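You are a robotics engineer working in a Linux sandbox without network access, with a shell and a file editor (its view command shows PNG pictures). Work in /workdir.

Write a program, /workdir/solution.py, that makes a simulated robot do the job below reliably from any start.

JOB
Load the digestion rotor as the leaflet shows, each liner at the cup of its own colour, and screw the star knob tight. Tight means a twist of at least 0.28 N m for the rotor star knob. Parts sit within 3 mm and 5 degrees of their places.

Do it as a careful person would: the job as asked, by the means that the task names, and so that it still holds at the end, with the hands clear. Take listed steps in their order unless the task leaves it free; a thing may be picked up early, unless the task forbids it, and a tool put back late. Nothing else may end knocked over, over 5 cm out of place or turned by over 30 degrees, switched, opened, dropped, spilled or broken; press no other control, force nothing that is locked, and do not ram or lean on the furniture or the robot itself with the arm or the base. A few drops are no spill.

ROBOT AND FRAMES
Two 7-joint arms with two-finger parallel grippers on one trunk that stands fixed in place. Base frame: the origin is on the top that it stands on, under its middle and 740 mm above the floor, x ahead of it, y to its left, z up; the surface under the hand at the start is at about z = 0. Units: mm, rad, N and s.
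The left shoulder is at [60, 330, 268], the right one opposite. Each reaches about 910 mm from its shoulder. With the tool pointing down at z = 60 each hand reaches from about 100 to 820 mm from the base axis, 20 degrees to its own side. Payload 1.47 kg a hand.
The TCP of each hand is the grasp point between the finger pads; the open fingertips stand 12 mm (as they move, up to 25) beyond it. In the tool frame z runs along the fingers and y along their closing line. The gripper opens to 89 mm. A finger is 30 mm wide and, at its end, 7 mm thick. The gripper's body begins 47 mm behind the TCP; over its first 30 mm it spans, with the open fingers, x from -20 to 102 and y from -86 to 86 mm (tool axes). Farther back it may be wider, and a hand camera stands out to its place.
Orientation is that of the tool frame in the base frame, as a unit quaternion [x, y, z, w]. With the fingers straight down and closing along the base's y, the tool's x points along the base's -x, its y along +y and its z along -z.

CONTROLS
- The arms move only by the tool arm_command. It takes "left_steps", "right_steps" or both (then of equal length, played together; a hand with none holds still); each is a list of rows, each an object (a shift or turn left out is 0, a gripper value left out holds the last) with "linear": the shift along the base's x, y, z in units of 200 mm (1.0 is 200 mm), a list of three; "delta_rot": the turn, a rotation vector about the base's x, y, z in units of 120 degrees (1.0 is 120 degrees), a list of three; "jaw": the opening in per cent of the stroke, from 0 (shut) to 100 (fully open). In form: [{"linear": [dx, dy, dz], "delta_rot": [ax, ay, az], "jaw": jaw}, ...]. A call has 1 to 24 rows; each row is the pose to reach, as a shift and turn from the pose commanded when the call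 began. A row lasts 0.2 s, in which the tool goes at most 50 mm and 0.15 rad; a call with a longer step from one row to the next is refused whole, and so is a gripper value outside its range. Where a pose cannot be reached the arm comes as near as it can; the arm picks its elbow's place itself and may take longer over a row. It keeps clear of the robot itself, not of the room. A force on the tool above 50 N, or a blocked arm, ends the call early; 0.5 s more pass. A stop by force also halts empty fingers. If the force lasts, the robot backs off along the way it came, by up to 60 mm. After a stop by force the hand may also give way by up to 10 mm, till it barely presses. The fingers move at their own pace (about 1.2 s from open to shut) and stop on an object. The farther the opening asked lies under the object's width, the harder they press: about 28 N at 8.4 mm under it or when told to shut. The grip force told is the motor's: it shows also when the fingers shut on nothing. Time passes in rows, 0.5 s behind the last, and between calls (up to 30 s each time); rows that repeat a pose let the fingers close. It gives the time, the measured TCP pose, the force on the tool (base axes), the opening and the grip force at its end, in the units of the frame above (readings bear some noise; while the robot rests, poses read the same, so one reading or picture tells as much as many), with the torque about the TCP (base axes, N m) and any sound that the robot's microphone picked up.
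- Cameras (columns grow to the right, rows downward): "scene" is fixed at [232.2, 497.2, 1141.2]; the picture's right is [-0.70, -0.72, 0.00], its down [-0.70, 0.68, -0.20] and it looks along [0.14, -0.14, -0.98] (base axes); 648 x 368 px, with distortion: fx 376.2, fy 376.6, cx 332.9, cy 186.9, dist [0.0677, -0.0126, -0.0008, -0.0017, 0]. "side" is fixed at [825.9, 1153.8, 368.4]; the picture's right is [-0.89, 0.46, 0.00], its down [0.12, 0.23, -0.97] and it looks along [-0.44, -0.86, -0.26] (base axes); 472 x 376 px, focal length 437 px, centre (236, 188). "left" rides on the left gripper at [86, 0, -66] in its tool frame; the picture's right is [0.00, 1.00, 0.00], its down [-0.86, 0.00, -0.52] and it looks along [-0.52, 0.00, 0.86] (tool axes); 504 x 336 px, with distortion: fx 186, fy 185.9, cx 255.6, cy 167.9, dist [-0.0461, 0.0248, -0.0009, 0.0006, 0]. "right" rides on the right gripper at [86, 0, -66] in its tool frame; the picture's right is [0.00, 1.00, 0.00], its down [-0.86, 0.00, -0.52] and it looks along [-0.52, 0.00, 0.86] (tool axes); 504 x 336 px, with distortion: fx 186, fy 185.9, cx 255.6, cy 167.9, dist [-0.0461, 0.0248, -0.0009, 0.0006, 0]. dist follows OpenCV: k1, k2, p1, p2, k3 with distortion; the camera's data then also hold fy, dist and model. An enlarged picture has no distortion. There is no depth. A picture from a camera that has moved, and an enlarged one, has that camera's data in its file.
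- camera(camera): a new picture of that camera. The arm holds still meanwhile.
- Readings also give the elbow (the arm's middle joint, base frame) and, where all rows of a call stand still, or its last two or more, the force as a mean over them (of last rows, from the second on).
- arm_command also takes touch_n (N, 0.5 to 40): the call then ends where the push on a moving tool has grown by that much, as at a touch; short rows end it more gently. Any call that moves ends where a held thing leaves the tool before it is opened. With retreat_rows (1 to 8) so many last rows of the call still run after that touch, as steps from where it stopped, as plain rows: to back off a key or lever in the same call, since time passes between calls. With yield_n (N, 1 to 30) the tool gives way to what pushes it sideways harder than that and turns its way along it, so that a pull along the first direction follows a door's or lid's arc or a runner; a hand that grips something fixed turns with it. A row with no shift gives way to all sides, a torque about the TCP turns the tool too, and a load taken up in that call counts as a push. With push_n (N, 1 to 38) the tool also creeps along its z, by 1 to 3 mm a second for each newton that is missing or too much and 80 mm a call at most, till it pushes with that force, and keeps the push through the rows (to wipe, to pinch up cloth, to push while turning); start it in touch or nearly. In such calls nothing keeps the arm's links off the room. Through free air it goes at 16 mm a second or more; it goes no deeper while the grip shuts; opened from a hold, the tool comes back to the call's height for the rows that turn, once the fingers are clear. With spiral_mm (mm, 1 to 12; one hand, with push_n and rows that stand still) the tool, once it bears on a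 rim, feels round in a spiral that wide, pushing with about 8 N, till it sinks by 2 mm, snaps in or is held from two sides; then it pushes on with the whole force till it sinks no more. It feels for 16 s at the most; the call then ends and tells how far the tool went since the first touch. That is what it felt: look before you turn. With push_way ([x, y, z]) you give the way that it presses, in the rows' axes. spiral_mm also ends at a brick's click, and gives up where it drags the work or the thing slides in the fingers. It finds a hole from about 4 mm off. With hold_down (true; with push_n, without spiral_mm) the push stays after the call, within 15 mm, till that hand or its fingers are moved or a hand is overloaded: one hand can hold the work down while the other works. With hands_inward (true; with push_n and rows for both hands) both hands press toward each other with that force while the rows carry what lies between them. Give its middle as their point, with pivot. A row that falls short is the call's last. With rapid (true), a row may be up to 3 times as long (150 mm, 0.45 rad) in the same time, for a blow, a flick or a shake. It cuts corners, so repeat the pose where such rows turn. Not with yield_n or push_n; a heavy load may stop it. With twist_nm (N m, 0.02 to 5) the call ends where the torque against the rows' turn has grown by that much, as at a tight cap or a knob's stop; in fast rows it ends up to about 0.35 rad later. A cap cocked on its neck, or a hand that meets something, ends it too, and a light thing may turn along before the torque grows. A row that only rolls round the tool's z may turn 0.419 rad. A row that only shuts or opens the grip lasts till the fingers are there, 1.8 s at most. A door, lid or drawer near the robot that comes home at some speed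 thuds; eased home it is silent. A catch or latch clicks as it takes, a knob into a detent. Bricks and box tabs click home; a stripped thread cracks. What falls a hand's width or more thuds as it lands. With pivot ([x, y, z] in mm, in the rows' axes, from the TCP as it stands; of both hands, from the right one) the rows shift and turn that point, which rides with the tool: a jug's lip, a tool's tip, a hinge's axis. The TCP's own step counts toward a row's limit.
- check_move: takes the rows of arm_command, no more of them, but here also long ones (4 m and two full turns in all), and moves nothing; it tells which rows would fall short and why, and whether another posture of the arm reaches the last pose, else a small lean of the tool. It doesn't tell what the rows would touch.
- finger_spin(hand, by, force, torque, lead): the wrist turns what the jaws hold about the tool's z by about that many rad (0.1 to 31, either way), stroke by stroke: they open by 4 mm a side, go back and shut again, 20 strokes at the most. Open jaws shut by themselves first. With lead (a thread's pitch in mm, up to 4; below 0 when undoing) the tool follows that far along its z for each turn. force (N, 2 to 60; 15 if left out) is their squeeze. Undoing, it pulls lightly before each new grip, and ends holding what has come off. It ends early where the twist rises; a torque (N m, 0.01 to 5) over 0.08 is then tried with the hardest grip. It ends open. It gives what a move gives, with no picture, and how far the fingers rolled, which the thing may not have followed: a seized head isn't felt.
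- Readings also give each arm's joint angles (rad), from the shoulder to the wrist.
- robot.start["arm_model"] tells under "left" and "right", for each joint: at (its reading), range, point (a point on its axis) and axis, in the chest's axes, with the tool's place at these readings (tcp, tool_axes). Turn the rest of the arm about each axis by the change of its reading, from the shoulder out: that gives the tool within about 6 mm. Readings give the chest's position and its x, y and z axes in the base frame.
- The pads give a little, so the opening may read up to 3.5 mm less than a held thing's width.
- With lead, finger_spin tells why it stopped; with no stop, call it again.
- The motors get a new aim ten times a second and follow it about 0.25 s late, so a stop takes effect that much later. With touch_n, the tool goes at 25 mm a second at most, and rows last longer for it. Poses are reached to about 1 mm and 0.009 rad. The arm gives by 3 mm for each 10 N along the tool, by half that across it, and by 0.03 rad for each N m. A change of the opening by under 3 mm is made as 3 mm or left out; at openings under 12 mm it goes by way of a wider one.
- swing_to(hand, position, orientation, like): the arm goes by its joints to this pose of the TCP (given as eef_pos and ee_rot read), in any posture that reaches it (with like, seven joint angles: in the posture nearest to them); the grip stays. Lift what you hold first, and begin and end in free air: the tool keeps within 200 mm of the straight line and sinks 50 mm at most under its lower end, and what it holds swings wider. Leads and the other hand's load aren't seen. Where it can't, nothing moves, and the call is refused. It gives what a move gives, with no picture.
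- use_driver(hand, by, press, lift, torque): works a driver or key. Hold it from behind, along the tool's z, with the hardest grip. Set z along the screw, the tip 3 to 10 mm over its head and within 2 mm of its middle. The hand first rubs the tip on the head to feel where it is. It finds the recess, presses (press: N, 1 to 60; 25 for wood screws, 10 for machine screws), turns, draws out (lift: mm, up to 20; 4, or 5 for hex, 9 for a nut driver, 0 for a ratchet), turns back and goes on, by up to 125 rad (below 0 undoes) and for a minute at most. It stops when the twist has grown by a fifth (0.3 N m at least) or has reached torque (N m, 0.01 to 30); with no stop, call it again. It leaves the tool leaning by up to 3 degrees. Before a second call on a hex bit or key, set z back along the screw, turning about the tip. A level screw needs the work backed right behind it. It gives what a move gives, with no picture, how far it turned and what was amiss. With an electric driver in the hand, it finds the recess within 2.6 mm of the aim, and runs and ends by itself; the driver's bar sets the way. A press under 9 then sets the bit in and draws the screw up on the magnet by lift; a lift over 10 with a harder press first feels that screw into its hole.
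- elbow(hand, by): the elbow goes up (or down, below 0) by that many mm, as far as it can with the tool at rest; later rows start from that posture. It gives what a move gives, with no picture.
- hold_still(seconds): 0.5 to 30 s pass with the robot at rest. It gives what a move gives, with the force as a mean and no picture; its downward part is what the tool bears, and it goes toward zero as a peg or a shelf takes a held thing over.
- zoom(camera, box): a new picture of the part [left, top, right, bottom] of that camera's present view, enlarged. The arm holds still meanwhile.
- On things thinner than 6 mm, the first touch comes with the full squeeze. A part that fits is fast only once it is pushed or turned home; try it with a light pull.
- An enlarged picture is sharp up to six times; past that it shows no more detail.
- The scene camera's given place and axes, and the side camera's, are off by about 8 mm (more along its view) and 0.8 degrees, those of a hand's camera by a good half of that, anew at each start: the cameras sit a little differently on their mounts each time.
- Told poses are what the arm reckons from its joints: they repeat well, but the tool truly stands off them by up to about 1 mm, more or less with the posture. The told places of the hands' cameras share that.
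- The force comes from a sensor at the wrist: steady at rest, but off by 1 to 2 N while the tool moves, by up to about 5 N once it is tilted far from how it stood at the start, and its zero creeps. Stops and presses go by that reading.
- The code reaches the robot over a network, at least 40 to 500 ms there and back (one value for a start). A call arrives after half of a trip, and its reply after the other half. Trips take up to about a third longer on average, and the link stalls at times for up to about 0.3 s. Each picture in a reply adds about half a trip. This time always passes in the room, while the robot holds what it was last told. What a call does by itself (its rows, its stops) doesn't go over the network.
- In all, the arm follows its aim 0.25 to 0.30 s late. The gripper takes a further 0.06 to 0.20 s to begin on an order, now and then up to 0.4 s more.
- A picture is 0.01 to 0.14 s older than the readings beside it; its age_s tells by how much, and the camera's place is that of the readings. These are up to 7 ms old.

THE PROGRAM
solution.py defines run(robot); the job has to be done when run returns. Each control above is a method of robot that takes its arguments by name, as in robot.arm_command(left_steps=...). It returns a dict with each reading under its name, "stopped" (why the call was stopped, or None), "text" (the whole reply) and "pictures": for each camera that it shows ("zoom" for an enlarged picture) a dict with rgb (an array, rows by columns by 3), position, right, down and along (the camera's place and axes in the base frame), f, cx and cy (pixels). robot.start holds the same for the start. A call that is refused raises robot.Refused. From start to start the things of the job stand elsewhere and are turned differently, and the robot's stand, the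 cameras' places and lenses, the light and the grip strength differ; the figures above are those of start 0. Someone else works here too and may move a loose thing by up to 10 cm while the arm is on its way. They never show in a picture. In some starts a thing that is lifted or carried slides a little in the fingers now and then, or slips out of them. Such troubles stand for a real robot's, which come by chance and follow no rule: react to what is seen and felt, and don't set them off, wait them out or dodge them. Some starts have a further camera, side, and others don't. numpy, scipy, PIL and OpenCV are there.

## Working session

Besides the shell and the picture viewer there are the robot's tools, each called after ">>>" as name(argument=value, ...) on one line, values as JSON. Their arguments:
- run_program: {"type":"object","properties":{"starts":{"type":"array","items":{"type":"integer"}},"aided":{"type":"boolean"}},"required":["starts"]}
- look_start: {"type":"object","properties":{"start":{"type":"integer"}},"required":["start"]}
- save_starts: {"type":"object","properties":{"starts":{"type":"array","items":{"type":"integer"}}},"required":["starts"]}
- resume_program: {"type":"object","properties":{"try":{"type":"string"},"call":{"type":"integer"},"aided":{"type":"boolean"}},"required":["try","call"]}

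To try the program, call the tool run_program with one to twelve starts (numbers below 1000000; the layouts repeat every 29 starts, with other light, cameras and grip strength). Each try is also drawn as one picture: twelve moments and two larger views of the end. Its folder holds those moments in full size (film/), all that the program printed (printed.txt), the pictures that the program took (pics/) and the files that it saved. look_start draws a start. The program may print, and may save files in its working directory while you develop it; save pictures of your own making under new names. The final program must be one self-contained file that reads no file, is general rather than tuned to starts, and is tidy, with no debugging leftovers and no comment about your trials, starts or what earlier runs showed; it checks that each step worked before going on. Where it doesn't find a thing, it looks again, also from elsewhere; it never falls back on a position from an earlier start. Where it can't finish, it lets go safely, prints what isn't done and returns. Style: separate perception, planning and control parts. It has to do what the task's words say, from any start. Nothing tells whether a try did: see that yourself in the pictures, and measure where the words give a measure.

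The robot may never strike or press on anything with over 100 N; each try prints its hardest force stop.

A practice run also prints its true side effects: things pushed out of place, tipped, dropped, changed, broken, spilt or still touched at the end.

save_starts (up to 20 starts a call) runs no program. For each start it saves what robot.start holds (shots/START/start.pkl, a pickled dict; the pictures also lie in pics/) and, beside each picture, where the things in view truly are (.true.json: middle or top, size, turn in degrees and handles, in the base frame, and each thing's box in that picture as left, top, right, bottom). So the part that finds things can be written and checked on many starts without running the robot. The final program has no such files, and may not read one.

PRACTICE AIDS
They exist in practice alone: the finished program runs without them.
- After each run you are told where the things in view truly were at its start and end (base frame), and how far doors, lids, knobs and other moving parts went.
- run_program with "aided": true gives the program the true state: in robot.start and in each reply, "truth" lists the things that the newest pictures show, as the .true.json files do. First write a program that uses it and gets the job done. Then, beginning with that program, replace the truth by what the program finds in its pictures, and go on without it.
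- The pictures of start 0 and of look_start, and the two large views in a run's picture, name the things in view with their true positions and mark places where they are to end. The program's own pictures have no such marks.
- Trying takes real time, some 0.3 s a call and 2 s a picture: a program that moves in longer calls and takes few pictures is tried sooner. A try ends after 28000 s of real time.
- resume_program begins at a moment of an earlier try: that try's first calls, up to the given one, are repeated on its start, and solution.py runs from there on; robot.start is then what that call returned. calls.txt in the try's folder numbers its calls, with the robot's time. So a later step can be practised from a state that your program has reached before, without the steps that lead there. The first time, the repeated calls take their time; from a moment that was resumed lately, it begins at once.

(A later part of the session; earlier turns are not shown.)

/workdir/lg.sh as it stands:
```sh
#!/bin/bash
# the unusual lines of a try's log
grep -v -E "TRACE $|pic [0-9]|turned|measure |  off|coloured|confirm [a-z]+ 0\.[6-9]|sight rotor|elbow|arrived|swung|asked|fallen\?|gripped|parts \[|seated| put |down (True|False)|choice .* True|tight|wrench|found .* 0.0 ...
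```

>>> run_program(starts=[148,149,152,153,154,155,156,159,160,161,162,163])

```text
start 148: the program ran to its end; ended at 681 s after 442 calls; force stops 0; side effects: none; picture: runs/045_start148/film.png
truly, at the start (base frame, mm): digestion rotor middle [339.0, 198.0, 84.0], turned -135.0 degrees; pressure sleeve middle [319.0, 436.0, 42.0], turned 86.0 degrees; red banded liner middle [193.0, -14.0, 52.0], turned 94.0 degrees; liner lid middle [399.0, 346.0, 14.0], turned 152.0 degrees; pressure sleeve middle [387.0, 481.0, 42.0], turned -102.0 degrees; yellow banded liner middle [269.0, 50.0, 52.0], turned 16.0 degrees; liner lid middle [142.0, 196.0, 14.0], turned 92.0 degrees; pressure sleeve middle [487.0, 340.0, 42.0], turned -98.0 degrees; green banded liner middle [335.0, 18.0, 52.0], turned 132.0 degrees; liner lid middle [396.0, 51.0, 14.0], turned 94.0 degrees; pressure sleeve middle [523.0, 266.0, 42.0], turned -66.0 degrees; blue banded liner middle [161.0, 68.0, 52.0], turned 166.0 degrees; liner lid middle [457.0, 116.0, 14.0], turned -74.0 degrees; rotor clamping cross middle [631.0, 401.0, 15.0], turned -18.0 degrees; rotor star knob middle [107.0, -77.0, 11.0], turned -36.0 degrees; leaflet middle [540.0, -17.0, 133.0], turned -133.0 degrees
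truly, at the end (base frame, mm): digestion rotor middle [339.0, 198.0, 84.0], turned -135.0 degrees; pressure sleeve middle [395.0, 197.0, 56.0], turned 66.0 degrees; red banded liner middle [339.0, 254.0, 66.0], turned -135.0 degrees; liner lid middle [340.0, 142.0, 124.0], turned 112.0 degrees; pressure sleeve middle [340.0, 142.0, 56.0], turned 138.0 degrees; yellow banded liner middle [283.0, 198.0, 66.0], turned -71.0 degrees; liner lid middle [396.0, 198.0, 124.0], turned 131.0 degrees; pressure sleeve middle [339.0, 254.0, 56.0], turned -9.0 degrees; green banded liner middle [340.0, 142.0, 66.0], turned 126.0 degrees; liner lid middle [283.0, 198.0, 124.0], turned -6.0 degrees; pressure sleeve middle [283.0, 198.0, 56.0], turned 164.0 degrees; blue banded liner middle [395.0, 197.0, 66.0], turned -146.0 degrees; liner lid middle [339.0, 254.0, 124.0], turned -65.0 degrees; rotor clamping cross middle [340.0, 198.0, 138.0], turned -45.0 degrees; rotor star knob middle [339.0, 198.0, 164.0], turned 38.0 degrees
The rotor is loaded and the knob tightened to 0.47 N m.
real 544 s, cpu 36 s, calls 442

start 149: the program ran to its end; ended at 778 s after 455 calls; force stops 0; side effects: none; picture: runs/045_start149/film.png
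truly, at the start (base frame, mm): digestion rotor middle [263.0, 273.0, 84.0], turned 152.0 degrees; pressure sleeve middle [559.0, 261.0, 42.0], turned 129.0 degrees; red banded liner middle [95.0, -30.0, 52.0], turned 14.0 degrees; liner lid middle [455.0, 187.0, 14.0], turned -34.0 degrees; pressure sleeve middle [481.0, 125.0, 42.0], turned -132.0 degrees; yellow banded liner middle [140.0, 132.0, 52.0], turned 84.0 degrees; liner lid middle [489.0, 237.0, 14.0], turned -40.0 degrees; pressure sleeve middle [414.0, 477.0, 42.0], turned -141.0 degrees; green banded liner middle [277.0, -21.0, 52.0], turned -131.0 degrees; liner lid middle [402.0, 68.0, 14.0], turned -89.0 degrees; pressure sleeve middle [345.0, 119.0, 42.0], turned 149.0 degrees; blue banded liner middle [175.0, 21.0, 52.0], turned -97.0 degrees; liner lid middle [204.0, 83.0, 14.0], turned -169.0 degrees; rotor clamping cross middle [502.0, 378.0, 15.0], turned 25.0 degrees; rotor star knob middle [158.0, -89.0, 11.0], turned -35.0 degrees; leaflet middle [487.0, -63.0, 133.0], turned -135.0 degrees
truly, at the end (base frame, mm): digestion rotor middle [264.0, 274.0, 84.0], turned 150.0 degrees; pressure sleeve middle [211.0, 258.0, 56.0], turned 25.0 degrees; red banded liner middle [318.0, 289.0, 66.0], turned 31.0 degrees; liner lid middle [318.0, 289.0, 124.0], turned -28.0 degrees; pressure sleeve middle [279.0, 220.0, 56.0], turned -176.0 degrees; yellow banded liner middle [249.0, 327.0, 66.0], turned -137.0 degrees; liner lid middle [280.0, 220.0, 124.0], turned -55.0 degrees; pressure sleeve middle [249.0, 327.0, 56.0], turned -96.0 degrees; green banded liner middle [211.0, 258.0, 66.0], turned 142.0 degrees; liner lid middle [210.0, 258.0, 124.0], turned 167.0 degrees; pressure sleeve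 middle [318.0, 289.0, 56.0], turned 164.0 degrees; blue banded liner middle [279.0, 220.0, 66.0], turned -64.0 degrees; liner lid middle [249.0, 327.0, 124.0], turned -83.0 degrees; rotor clamping cross middle [264.0, 274.0, 138.0], turned -29.0 degrees; rotor star knob middle [264.0, 274.0, 164.0], turned 53.0 degrees
The rotor is loaded and the knob tightened to 0.45 N m.
real 559 s, cpu 58 s, calls 455

start 152: the program ran to its end; ended at 709 s after 473 calls; force stops 0; side effects: none; picture: runs/045_start152/film.png
truly, at the start (base frame, mm): digestion rotor middle [316.0, 218.0, 84.0], turned -134.0 degrees; pressure sleeve middle [475.0, 258.0, 42.0], turned -18.0 degrees; red banded liner middle [244.0, -77.0, 52.0], turned -40.0 degrees; liner lid middle [144.0, 202.0, 14.0], turned 0.0 degrees; pressure sleeve middle [495.0, 583.0, 42.0], turned 145.0 degrees; yellow banded liner middle [398.0, 52.0, 52.0], turned -145.0 degrees; liner lid middle [564.0, 216.0, 14.0], turned -47.0 degrees; pressure sleeve middle [526.0, 378.0, 42.0], turned -127.0 degrees; green banded liner middle [268.0, 60.0, 52.0], turned -161.0 degrees; liner lid middle [453.0, 359.0, 14.0], turned -137.0 degrees; pressure sleeve middle [297.0, 415.0, 42.0], turned 116.0 degrees; blue banded liner middle [210.0, 23.0, 52.0], turned -2.0 degrees; liner lid middle [19.0, 174.0, 14.0], turned 29.0 degrees; rotor clamping cross middle [636.0, 459.0, 15.0], turned -139.0 degrees; rotor star knob middle [160.0, 97.0, 11.0], turned 82.0 degrees; leaflet middle [591.0, 27.0, 133.0], turned -133.0 degrees
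truly, at the end (base frame, mm): digestion rotor middle [316.0, 218.0, 84.0], turned -134.0 degrees; pressure sleeve middle [373.0, 219.0, 56.0], turned -37.0 degrees; red banded liner middle [316.0, 274.0, 66.0], turned 82.0 degrees; liner lid middle [317.0, 162.0, 124.0], turned 30.0 degrees; pressure sleeve middle [317.0, 162.0, 56.0], turned 25.0 degrees; yellow banded liner middle [261.0, 218.0, 66.0], turned 112.0 degrees; liner lid middle [261.0, 217.0, 124.0], turned -177.0 degrees; pressure sleeve middle [316.0, 274.0, 56.0], turned -37.0 degrees; green banded liner middle [317.0, 162.0, 66.0], turned 158.0 degrees; liner lid middle [316.0, 274.0, 124.0], turned -126.0 degrees; pressure sleeve middle [261.0, 218.0, 56.0], turned -42.0 degrees; blue banded liner middle [373.0, 219.0, 66.0], turned 37.0 degrees; liner lid middle [373.0, 218.0, 124.0], turned 130.0 degrees; rotor clamping cross middle [317.0, 218.0, 138.0], turned -135.0 degrees; rotor star knob middle [270.0, -37.0, 11.0], turned -126.0 degrees
knob: a move was stopped: stopped in row 6 (left hand): the held thing left the tool; the commanded pose is now the measured one
knob: the part is no longer where it was
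knob: the part is no longer where it was
knob: the part is no longer where it was
knob: the part is no longer where it was
knob: the part is no longer where it was
knob: the part is no longer where it was
knob: the part is no longer where it was
knob: the part is no longer where it was
knob: the part is no longer where it was
Stopped because 10 tries at one step failed. Not done: knob, tightening the knob.
real 455 s, cpu 47 s, calls 473

start 153: the program ran to its end; ended at 14 s after 4 calls; force stops 0; side effects: none; picture: runs/045_start153/film.png
truly, at the start (base frame, mm): digestion rotor middle [348.0, 206.0, 84.0], turned -131.0 degrees; pressure sleeve middle [118.0, 213.0, 42.0], turned -32.0 degrees; red banded liner middle [194.0, -61.0, 52.0], turned -132.0 degrees; liner lid middle [665.0, 344.0, 14.0], turned -56.0 degrees; pressure sleeve middle [557.0, 395.0, 42.0], turned -90.0 degrees; yellow banded liner middle [232.0, 129.0, 52.0], turned -71.0 degrees; liner lid middle [324.0, 31.0, 14.0], turned -73.0 degrees; pressure sleeve middle [401.0, 413.0, 42.0], turned -140.0 degrees; green banded liner middle [247.0, 20.0, 52.0], turned 179.0 degrees; liner lid middle [56.0, 157.0, 14.0], turned -169.0 degrees; pressure sleeve middle [409.0, 62.0, 42.0], turned -27.0 degrees; blue banded liner middle [135.0, 83.0, 52.0], turned -71.0 degrees; liner lid middle [313.0, -44.0, 14.0], turned -142.0 degrees; rotor clamping cross middle [738.0, 529.0, 15.0], turned -93.0 degrees; rotor star knob middle [45.0, -79.0, 11.0], turned 40.0 degrees; leaflet middle [553.0, 2.0, 133.0], turned -133.0 degrees
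truly, at the end (base frame, mm): digestion rotor middle [348.0, 206.0, 84.0], turned -131.0 degrees; pressure sleeve middle [118.0, 213.0, 42.0], turned -32.0 degrees; red banded liner middle [194.0, -61.0, 52.0], turned -132.0 degrees; liner lid middle [665.0, 344.0, 14.0], turned -56.0 degrees; pressure sleeve middle [557.0, 395.0, 42.0], turned -90.0 degrees; yellow banded liner middle [232.0, 129.0, 52.0], turned -71.0 degrees; liner lid middle [324.0, 31.0, 14.0], turned -73.0 degrees; pressure sleeve middle [401.0, 413.0, 42.0], turned -140.0 degrees; green banded liner middle [247.0, 20.0, 52.0], turned 179.0 degrees; liner lid middle [56.0, 157.0, 14.0], turned -169.0 degrees; pressure sleeve middle [409.0, 62.0, 42.0], turned -27.0 degrees; blue banded liner middle [135.0, 83.0, 52.0], turned -71.0 degrees; liner lid middle [313.0, -44.0, 14.0], turned -142.0 degrees; rotor clamping cross middle [738.0, 529.0, 15.0], turned -93.0 degrees; rotor star knob middle [45.0, -79.0, 11.0], turned 40.0 degrees
Stopped because the rotor could not be measured. Not done: sleeve at the yellow cup, sleeve at the red cup, sleeve at the green cup, sleeve at the blue cup, liner at the yellow cup, liner at the red cup, liner at the green cup, liner at the blue cup, lid at the yellow cup, lid at the red cup, lid at the green cup, lid at the blue cup, cross, knob, tightening the knob.
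real 14 s, cpu 4 s, calls 4

start 154: the program ran to its end; ended at 814 s after 513 calls; force stops 0; side effects: none; picture: runs/045_start154/film.png
truly, at the start (base frame, mm): digestion rotor middle [308.0, 208.0, 84.0], turned -147.0 degrees; pressure sleeve middle [565.0, 362.0, 42.0], turned -98.0 degrees; red banded liner middle [275.0, -99.0, 52.0], turned 28.0 degrees; liner lid middle [460.0, 517.0, 14.0], turned -128.0 degrees; pressure sleeve middle [453.0, 329.0, 42.0], turned 44.0 degrees; yellow banded liner middle [251.0, 24.0, 52.0], turned -151.0 degrees; liner lid middle [458.0, 121.0, 14.0], turned -163.0 degrees; pressure sleeve middle [661.0, 366.0, 42.0], turned 56.0 degrees; green banded liner middle [183.0, -18.0, 52.0], turned 132.0 degrees; liner lid middle [500.0, 267.0, 14.0], turned -18.0 degrees; pressure sleeve middle [591.0, 244.0, 42.0], turned -125.0 degrees; blue banded liner middle [75.0, 69.0, 52.0], turned 107.0 degrees; liner lid middle [148.0, 107.0, 14.0], turned 155.0 degrees; rotor clamping cross middle [628.0, 541.0, 15.0], turned 156.0 degrees; rotor star knob middle [89.0, -160.0, 11.0], turned -6.0 degrees; leaflet middle [557.0, 0.0, 133.0], turned -135.0 degrees
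truly, at the end (base frame, mm): digestion rotor middle [308.0, 208.0, 84.0], turned -148.0 degrees; pressure sleeve middle [321.0, 262.0, 56.0], turned -30.0 degrees; red banded liner middle [321.0, 262.0, 66.0], turned 135.0 degrees; liner lid middle [253.0, 220.0, 124.0], turned 89.0 degrees; pressure sleeve middle [253.0, 220.0, 56.0], turned -119.0 degrees; yellow banded liner middle [253.0, 220.0, 66.0], turned 107.0 degrees; liner lid middle [321.0, 262.0, 124.0], turned -166.0 degrees; pressure sleeve middle [296.0, 153.0, 56.0], turned -47.0 degrees; green banded liner middle [296.0, 153.0, 66.0], turned 137.0 degrees; liner lid middle [296.0, 153.0, 124.0], turned -51.0 degrees; pressure sleeve middle [363.0, 195.0, 56.0], turned -127.0 degrees; blue banded liner middle [363.0, 195.0, 66.0], turned 176.0 degrees; liner lid middle [363.0, 195.0, 124.0], turned -156.0 degrees; rotor clamping cross middle [309.0, 208.0, 138.0], turned 122.0 degrees; rotor star knob middle [308.0, 208.0, 164.0], turned 67.0 degrees
The rotor is loaded and the knob tightened to 0.46 N m.
real 582 s, cpu 53 s, calls 513

start 155: the program ran to its end; ended at 735 s after 455 calls; force stops 0; side effects: none; picture: runs/045_start155/film.png
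truly, at the start (base frame, mm): digestion rotor middle [269.0, -314.0, 84.0], turned -85.0 degrees; pressure sleeve middle [55.0, -191.0, 42.0], turned -14.0 degrees; red banded liner middle [517.0, -553.0, 52.0], turned 91.0 degrees; liner lid middle [480.0, 27.0, 14.0], turned 24.0 degrees; pressure sleeve middle [441.0, -254.0, 42.0], turned -38.0 degrees; yellow banded liner middle [328.0, -488.0, 52.0], turned -135.0 degrees; liner lid middle [119.0, -125.0, 14.0], turned 67.0 degrees; pressure sleeve middle [402.0, -151.0, 42.0], turned -97.0 degrees; green banded liner middle [408.0, -521.0, 52.0], turned -69.0 degrees; liner lid middle [407.0, -408.0, 14.0], turned -27.0 degrees; pressure sleeve middle [222.0, -75.0, 42.0], turned 65.0 degrees; blue banded liner middle [246.0, -536.0, 52.0], turned -107.0 degrees; liner lid middle [245.0, -605.0, 14.0], turned 75.0 degrees; rotor clamping cross middle [142.0, 83.0, 15.0], turned -20.0 degrees; rotor star knob middle [449.0, -665.0, 11.0], turned 23.0 degrees; leaflet middle [592.0, -295.0, 133.0], turned -92.0 degrees
truly, at the end (base frame, mm): digestion rotor middle [269.0, -314.0, 84.0], turned -85.0 degrees; pressure sleeve middle [312.0, -349.0, 56.0], turned -114.0 degrees; red banded liner middle [226.0, -277.0, 66.0], turned 152.0 degrees; liner lid middle [305.0, -270.0, 124.0], turned -6.0 degrees; pressure sleeve middle [233.0, -356.0, 56.0], turned 163.0 degrees; yellow banded liner middle [233.0, -356.0, 66.0], turned 138.0 degrees; liner lid middle [312.0, -350.0, 124.0], turned -17.0 degrees; pressure sleeve middle [305.0, -270.0, 56.0], turned -107.0 degrees; green banded liner middle [312.0, -349.0, 66.0], turned -50.0 degrees; liner lid middle [226.0, -277.0, 124.0], turned 73.0 degrees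; pressure sleeve middle [226.0, -277.0, 56.0], turned 114.0 degrees; blue banded liner middle [305.0, -270.0, 66.0], turned -47.0 degrees; liner lid middle [232.0, -356.0, 124.0], turned 84.0 degrees; rotor clamping cross middle [269.0, -314.0, 138.0], turned -86.0 degrees; rotor star knob middle [269.0, -314.0, 164.0], turned 109.0 degrees
The rotor is loaded and the knob tightened to 0.47 N m.
real 560 s, cpu 62 s, calls 455

start 156: the program ran to its end; ended at 725 s after 456 calls; force stops 0; side effects: none; picture: runs/045_start156/film.png
truly, at the start (base frame, mm): digestion rotor middle [339.0, 173.0, 84.0], turned -136.0 degrees; pressure sleeve middle [519.0, 282.0, 42.0], turned -72.0 degrees; red banded liner middle [283.0, -123.0, 52.0], turned -7.0 degrees; liner lid middle [413.0, 410.0, 14.0], turned 63.0 degrees; pressure sleeve middle [473.0, 444.0, 42.0], turned -34.0 degrees; yellow banded liner middle [258.0, 58.0, 52.0], turned -120.0 degrees; liner lid middle [193.0, 393.0, 14.0], turned -107.0 degrees; pressure sleeve middle [399.0, 599.0, 42.0], turned 139.0 degrees; green banded liner middle [302.0, -15.0, 52.0], turned 84.0 degrees; liner lid middle [469.0, 225.0, 14.0], turned -36.0 degrees; pressure sleeve middle [449.0, 357.0, 42.0], turned -52.0 degrees; blue banded liner middle [68.0, 70.0, 52.0], turned 94.0 degrees; liner lid middle [45.0, 158.0, 14.0], turned 100.0 degrees; rotor clamping cross middle [635.0, 462.0, 15.0], turned 161.0 degrees; rotor star knob middle [239.0, -71.0, 11.0], turned 163.0 degrees; leaflet middle [562.0, 5.0, 133.0], turned -132.0 degrees
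truly, at the end (base frame, mm): digestion rotor middle [339.0, 173.0, 84.0], turned -136.0 degrees; pressure sleeve middle [340.0, 228.0, 56.0], turned 7.0 degrees; red banded liner middle [340.0, 228.0, 66.0], turned 110.0 degrees; liner lid middle [340.0, 229.0, 124.0], turned 82.0 degrees; pressure sleeve middle [284.0, 173.0, 56.0], turned 165.0 degrees; yellow banded liner middle [284.0, 173.0, 66.0], turned 150.0 degrees; liner lid middle [396.0, 172.0, 124.0], turned -158.0 degrees; pressure sleeve middle [396.0, 172.0, 56.0], turned 88.0 degrees; green banded liner middle [339.0, 116.0, 66.0], turned 84.0 degrees; liner lid middle [284.0, 173.0, 124.0], turned -137.0 degrees; pressure sleeve middle [339.0, 117.0, 56.0], turned -132.0 degrees; blue banded liner middle [396.0, 172.0, 66.0], turned 176.0 degrees; liner lid middle [340.0, 117.0, 124.0], turned 119.0 degrees; rotor clamping cross middle [340.0, 173.0, 138.0], turned 134.0 degrees; rotor star knob middle [339.0, 173.0, 164.0], turned -127.0 degrees
The rotor is loaded and the knob tightened to 0.46 N m.
real 536 s, cpu 38 s, calls 456

start 159: the program ran to its end; ended at 695 s after 461 calls; force stops 0; side effects: none; picture: runs/045_start159/film.png
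truly, at the start (base frame, mm): digestion rotor middle [355.0, -229.0, 84.0], turned -51.0 degrees; pressure sleeve middle [59.0, -202.0, 42.0], turned 25.0 degrees; red banded liner middle [707.0, -242.0, 52.0], turned -88.0 degrees; liner lid middle [433.0, -93.0, 14.0], turned -166.0 degrees; pressure sleeve middle [281.0, -65.0, 42.0], turned 150.0 degrees; yellow banded liner middle [470.0, -328.0, 52.0], turned -174.0 degrees; liner lid middle [246.0, -374.0, 14.0], turned -35.0 degrees; pressure sleeve middle [234.0, -141.0, 42.0], turned 5.0 degrees; green banded liner middle [540.0, -242.0, 52.0], turned -41.0 degrees; liner lid middle [632.0, -292.0, 14.0], turned -59.0 degrees; pressure sleeve middle [177.0, -38.0, 42.0], turned -112.0 degrees; blue banded liner middle [553.0, -372.0, 52.0], turned -147.0 degrees; liner lid middle [402.0, -405.0, 14.0], turned 143.0 degrees; rotor clamping cross middle [162.0, 133.0, 15.0], turned 85.0 degrees; rotor star knob middle [698.0, -458.0, 11.0], turned -10.0 degrees; leaflet middle [564.0, 0.0, 133.0], turned -44.0 degrees
truly, at the end (base frame, mm): digestion rotor middle [355.0, -229.0, 84.0], turned -52.0 degrees; pressure sleeve middle [411.0, -236.0, 56.0], turned -42.0 degrees; red banded liner middle [300.0, -222.0, 66.0], turned 8.0 degrees; liner lid middle [300.0, -223.0, 124.0], turned -53.0 degrees; pressure sleeve middle [362.0, -174.0, 56.0], turned 153.0 degrees; yellow banded liner middle [348.0, -285.0, 66.0], turned 117.0 degrees; liner lid middle [412.0, -235.0, 124.0], turned -3.0 degrees; pressure sleeve middle [299.0, -223.0, 56.0], turned 97.0 degrees; green banded liner middle [412.0, -236.0, 66.0], turned -36.0 degrees; liner lid middle [349.0, -285.0, 124.0], turned -96.0 degrees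; pressure sleeve middle [348.0, -285.0, 56.0], turned 112.0 degrees; blue banded liner middle [362.0, -174.0, 66.0], turned -96.0 degrees; liner lid middle [362.0, -174.0, 124.0], turned -174.0 degrees; rotor clamping cross middle [355.0, -229.0, 138.0], turned -51.0 degrees; rotor star knob middle [355.0, -229.0, 164.0], turned 32.0 degrees
The rotor is loaded and the knob tightened to 0.47 N m.
real 541 s, cpu 42 s, calls 461

start 160: the program ran to its end; ended at 795 s after 473 calls; force stops 0; side effects: none; picture: runs/045_start160/film.png
truly, at the start (base frame, mm): digestion rotor middle [333.0, 221.0, 84.0], turned -127.0 degrees; pressure sleeve middle [404.0, 86.0, 42.0], turned -74.0 degrees; red banded liner middle [205.0, -49.0, 52.0], turned 38.0 degrees; liner lid middle [555.0, 320.0, 14.0], turned 100.0 degrees; pressure sleeve middle [252.0, 414.0, 42.0], turned 92.0 degrees; yellow banded liner middle [204.0, 88.0, 52.0], turned -155.0 degrees; liner lid middle [429.0, 410.0, 14.0], turned -22.0 degrees; pressure sleeve middle [517.0, 186.0, 42.0], turned -174.0 degrees; green banded liner middle [369.0, 28.0, 52.0], turned -72.0 degrees; liner lid middle [273.0, 11.0, 14.0], turned -88.0 degrees; pressure sleeve middle [632.0, 233.0, 42.0], turned 96.0 degrees; blue banded liner middle [169.0, 6.0, 52.0], turned 77.0 degrees; liner lid middle [156.0, 135.0, 14.0], turned 97.0 degrees; rotor clamping cross middle [489.0, 543.0, 15.0], turned -8.0 degrees; rotor star knob middle [255.0, -130.0, 11.0], turned 113.0 degrees; leaflet middle [529.0, -26.0, 133.0], turned -135.0 degrees
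truly, at the end (base frame, mm): digestion rotor middle [333.0, 221.0, 84.0], turned -128.0 degrees; pressure sleeve middle [278.0, 214.0, 56.0], turned 134.0 degrees; red banded liner middle [326.0, 276.0, 66.0], turned 170.0 degrees; liner lid middle [278.0, 214.0, 124.0], turned -12.0 degrees; pressure sleeve middle [326.0, 277.0, 56.0], turned 161.0 degrees; yellow banded liner middle [278.0, 215.0, 66.0], turned 121.0 degrees; liner lid middle [341.0, 165.0, 124.0], turned -64.0 degrees; pressure sleeve middle [340.0, 165.0, 56.0], turned 99.0 degrees; green banded liner middle [340.0, 165.0, 66.0], turned -73.0 degrees; liner lid middle [326.0, 276.0, 124.0], turned -10.0 degrees; pressure sleeve middle [389.0, 228.0, 56.0], turned 144.0 degrees; blue banded liner middle [389.0, 227.0, 66.0], turned 138.0 degrees; liner lid middle [389.0, 228.0, 124.0], turned 144.0 degrees; rotor clamping cross middle [333.0, 221.0, 138.0], turned -38.0 degrees; rotor star knob middle [333.0, 221.0, 164.0], turned 159.0 degrees
The rotor is loaded and the knob tightened to 0.46 N m.
real 582 s, cpu 41 s, calls 473

start 161: the program ran to its end; ended at 494 s after 342 calls; force stops 0; side effects: none; picture: runs/045_start161/film.png
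truly, at the start (base frame, mm): digestion rotor middle [341.0, 211.0, 84.0], turned -137.0 degrees; pressure sleeve middle [693.0, 246.0, 42.0], turned -31.0 degrees; red banded liner middle [245.0, -77.0, 52.0], turned 136.0 degrees; liner lid middle [398.0, 334.0, 14.0], turned -139.0 degrees; pressure sleeve middle [574.0, 246.0, 42.0], turned 144.0 degrees; yellow banded liner middle [100.0, 171.0, 52.0], turned -64.0 degrees; liner lid middle [603.0, 356.0, 14.0], turned -76.0 degrees; pressure sleeve middle [633.0, 431.0, 42.0], turned 99.0 degrees; green banded liner middle [370.0, 42.0, 52.0], turned -135.0 degrees; liner lid middle [221.0, 356.0, 14.0], turned -173.0 degrees; pressure sleeve middle [263.0, 434.0, 42.0], turned 97.0 degrees; blue banded liner middle [228.0, 100.0, 52.0], turned -117.0 degrees; liner lid middle [297.0, -17.0, 14.0], turned 28.0 degrees; rotor clamping cross middle [497.0, 562.0, 15.0], turned 86.0 degrees; rotor star knob middle [132.0, -91.0, 11.0], turned -158.0 degrees; leaflet middle [531.0, -16.0, 133.0], turned -134.0 degrees
truly, at the end (base frame, mm): digestion rotor middle [341.0, 211.0, 84.0], turned -137.0 degrees; pressure sleeve middle [397.0, 209.0, 56.0], turned -63.0 degrees; red banded liner middle [343.0, 267.0, 66.0], turned 175.0 degrees; liner lid middle [339.0, 155.0, 124.0], turned 174.0 degrees; pressure sleeve middle [339.0, 156.0, 56.0], turned 102.0 degrees; yellow banded liner middle [285.0, 213.0, 66.0], turned -146.0 degrees; liner lid middle [343.0, 267.0, 124.0], turned -49.0 degrees; pressure sleeve middle [285.0, 213.0, 56.0], turned -63.0 degrees; green banded liner middle [339.0, 155.0, 66.0], turned -148.0 degrees; liner lid middle [199.0, 285.0, 14.0], turned 84.0 degrees; pressure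 sleeve middle [343.0, 267.0, 56.0], turned 155.0 degrees; blue banded liner middle [397.0, 209.0, 66.0], turned -78.0 degrees; liner lid middle [285.0, 212.0, 124.0], turned -43.0 degrees; rotor clamping cross middle [497.0, 562.0, 15.0], turned 86.0 degrees; rotor star knob middle [132.0, -91.0, 11.0], turned -158.0 degrees
lid at the yellow cup: the part is no longer where it was
lid at the blue cup: a move was stopped: stopped in row 4 (left hand): the held thing left the tool; the commanded pose is now the measured one
Stopped because the part for the lid at the blue cup is out of reach. Not done: lid at the blue cup, cross, knob, tightening the knob.
real 372 s, cpu 43 s, calls 342

start 162: the program ran to its end; ended at 706 s after 465 calls; force stops 0; side effects: none; picture: runs/045_start162/film.png
truly, at the start (base frame, mm): digestion rotor middle [339.0, 222.0, 84.0], turned 47.0 degrees; pressure sleeve middle [479.0, 278.0, 42.0], turned -89.0 degrees; red banded liner middle [196.0, -38.0, 52.0], turned -152.0 degrees; liner lid middle [476.0, 488.0, 14.0], turned -13.0 degrees; pressure sleeve middle [559.0, 305.0, 42.0], turned -72.0 degrees; yellow banded liner middle [254.0, 29.0, 52.0], turned -20.0 degrees; liner lid middle [582.0, 504.0, 14.0], turned -139.0 degrees; pressure sleeve middle [475.0, 161.0, 42.0], turned 101.0 degrees; green banded liner middle [320.0, 0.0, 52.0], turned -5.0 degrees; liner lid middle [417.0, 87.0, 14.0], turned -85.0 degrees; pressure sleeve middle [533.0, 203.0, 42.0], turned -146.0 degrees; blue banded liner middle [302.0, 64.0, 52.0], turned 34.0 degrees; liner lid middle [266.0, -119.0, 14.0], turned -134.0 degrees; rotor clamping cross middle [711.0, 440.0, 15.0], turned 4.0 degrees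; rotor star knob middle [125.0, -3.0, 11.0], turned -91.0 degrees; leaflet middle [523.0, -25.0, 133.0], turned -135.0 degrees
truly, at the end (base frame, mm): digestion rotor middle [339.0, 222.0, 84.0], turned 47.0 degrees; pressure sleeve middle [395.0, 224.0, 56.0], turned -118.0 degrees; red banded liner middle [341.0, 167.0, 66.0], turned -130.0 degrees; liner lid middle [338.0, 279.0, 124.0], turned 9.0 degrees; pressure sleeve middle [341.0, 167.0, 56.0], turned -151.0 degrees; yellow banded liner middle [395.0, 224.0, 66.0], turned 23.0 degrees; liner lid middle [341.0, 166.0, 124.0], turned 172.0 degrees; pressure sleeve middle [337.0, 279.0, 56.0], turned -168.0 degrees; green banded liner middle [337.0, 279.0, 66.0], turned 98.0 degrees; liner lid middle [283.0, 221.0, 124.0], turned 177.0 degrees; pressure sleeve middle [283.0, 221.0, 56.0], turned 75.0 degrees; blue banded liner middle [283.0, 221.0, 66.0], turned -4.0 degrees; liner lid middle [396.0, 224.0, 124.0], turned 18.0 degrees; rotor clamping cross middle [339.0, 222.0, 138.0], turned -44.0 degrees; rotor star knob middle [339.0, 222.0, 164.0], turned -85.0 degrees
The rotor is loaded and the knob tightened to 0.47 N m.
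real 541 s, cpu 40 s, calls 465

start 163: the program ran to its end; ended at 857 s after 511 calls; force stops 0; side effects: none; picture: runs/045_start163/film.png
truly, at the start (base frame, mm): digestion rotor middle [382.0, 139.0, 84.0], turned -37.0 degrees; pressure sleeve middle [224.0, 283.0, 42.0], turned 58.0 degrees; red banded liner middle [272.0, -83.0, 52.0], turned -160.0 degrees; liner lid middle [356.0, 366.0, 14.0], turned -7.0 degrees; pressure sleeve middle [562.0, 229.0, 42.0], turned 75.0 degrees; yellow banded liner middle [235.0, 200.0, 52.0], turned 23.0 degrees; liner lid middle [473.0, 259.0, 14.0], turned -88.0 degrees; pressure sleeve middle [487.0, 626.0, 42.0], turned -175.0 degrees; green banded liner middle [269.0, -8.0, 52.0], turned 144.0 degrees; liner lid middle [153.0, 221.0, 14.0], turned -77.0 degrees; pressure sleeve middle [614.0, 368.0, 42.0], turned 51.0 degrees; blue banded liner middle [166.0, 66.0, 52.0], turned -108.0 degrees; liner lid middle [206.0, -136.0, 14.0], turned -53.0 degrees; rotor clamping cross middle [477.0, 425.0, 15.0], turned 162.0 degrees; rotor star knob middle [108.0, 131.0, 11.0], turned -105.0 degrees; leaflet middle [544.0, -25.0, 133.0], turned -136.0 degrees
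truly, at the end (base frame, mm): digestion rotor middle [383.0, 139.0, 84.0], turned -37.0 degrees; pressure sleeve middle [438.0, 146.0, 56.0], turned 76.0 degrees; red banded liner middle [327.0, 130.0, 66.0], turned 116.0 degrees; liner lid middle [327.0, 130.0, 124.0], turned -123.0 degrees; pressure sleeve middle [391.0, 83.0, 56.0], turned 42.0 degrees; yellow banded liner middle [391.0, 83.0, 66.0], turned -3.0 degrees; liner lid middle [375.0, 193.0, 124.0], turned -29.0 degrees; pressure sleeve middle [327.0, 130.0, 56.0], turned -7.0 degrees; green banded liner middle [438.0, 146.0, 66.0], turned -174.0 degrees; liner lid middle [438.0, 146.0, 124.0], turned -59.0 degrees; pressure sleeve middle [375.0, 193.0, 56.0], turned 140.0 degrees; blue banded liner middle [375.0, 193.0, 66.0], turned 32.0 degrees; liner lid middle [391.0, 83.0, 124.0], turned -15.0 degrees; rotor clamping cross middle [383.0, 138.0, 138.0], turned 53.0 degrees; rotor star knob middle [383.0, 139.0, 164.0], turned 21.0 degrees
knob: the hand fell short of its goal
The rotor is loaded and the knob tightened to 0.46 N m.
real 598 s, cpu 57 s, calls 511
```

```bash
cd /workdir && wc -l src/*.py solution.py && ls runs | tail -15 && ./lg.sh runs/045_start153 200 | head -60
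```

```text
   241 src/a_head.py
   211 src/b_perception.py
   475 src/c_outline.py
   398 src/e_planning.py
   261 src/g_control.py
   945 src/i_job.py
  2580 solution.py
  5111 total
042_start143
043_start143
044_start143
045_start148
045_start149
045_start152
045_start153
045_start154
045_start155
045_start156
045_start159
045_start160
045_start161
045_start162
045_start163
```

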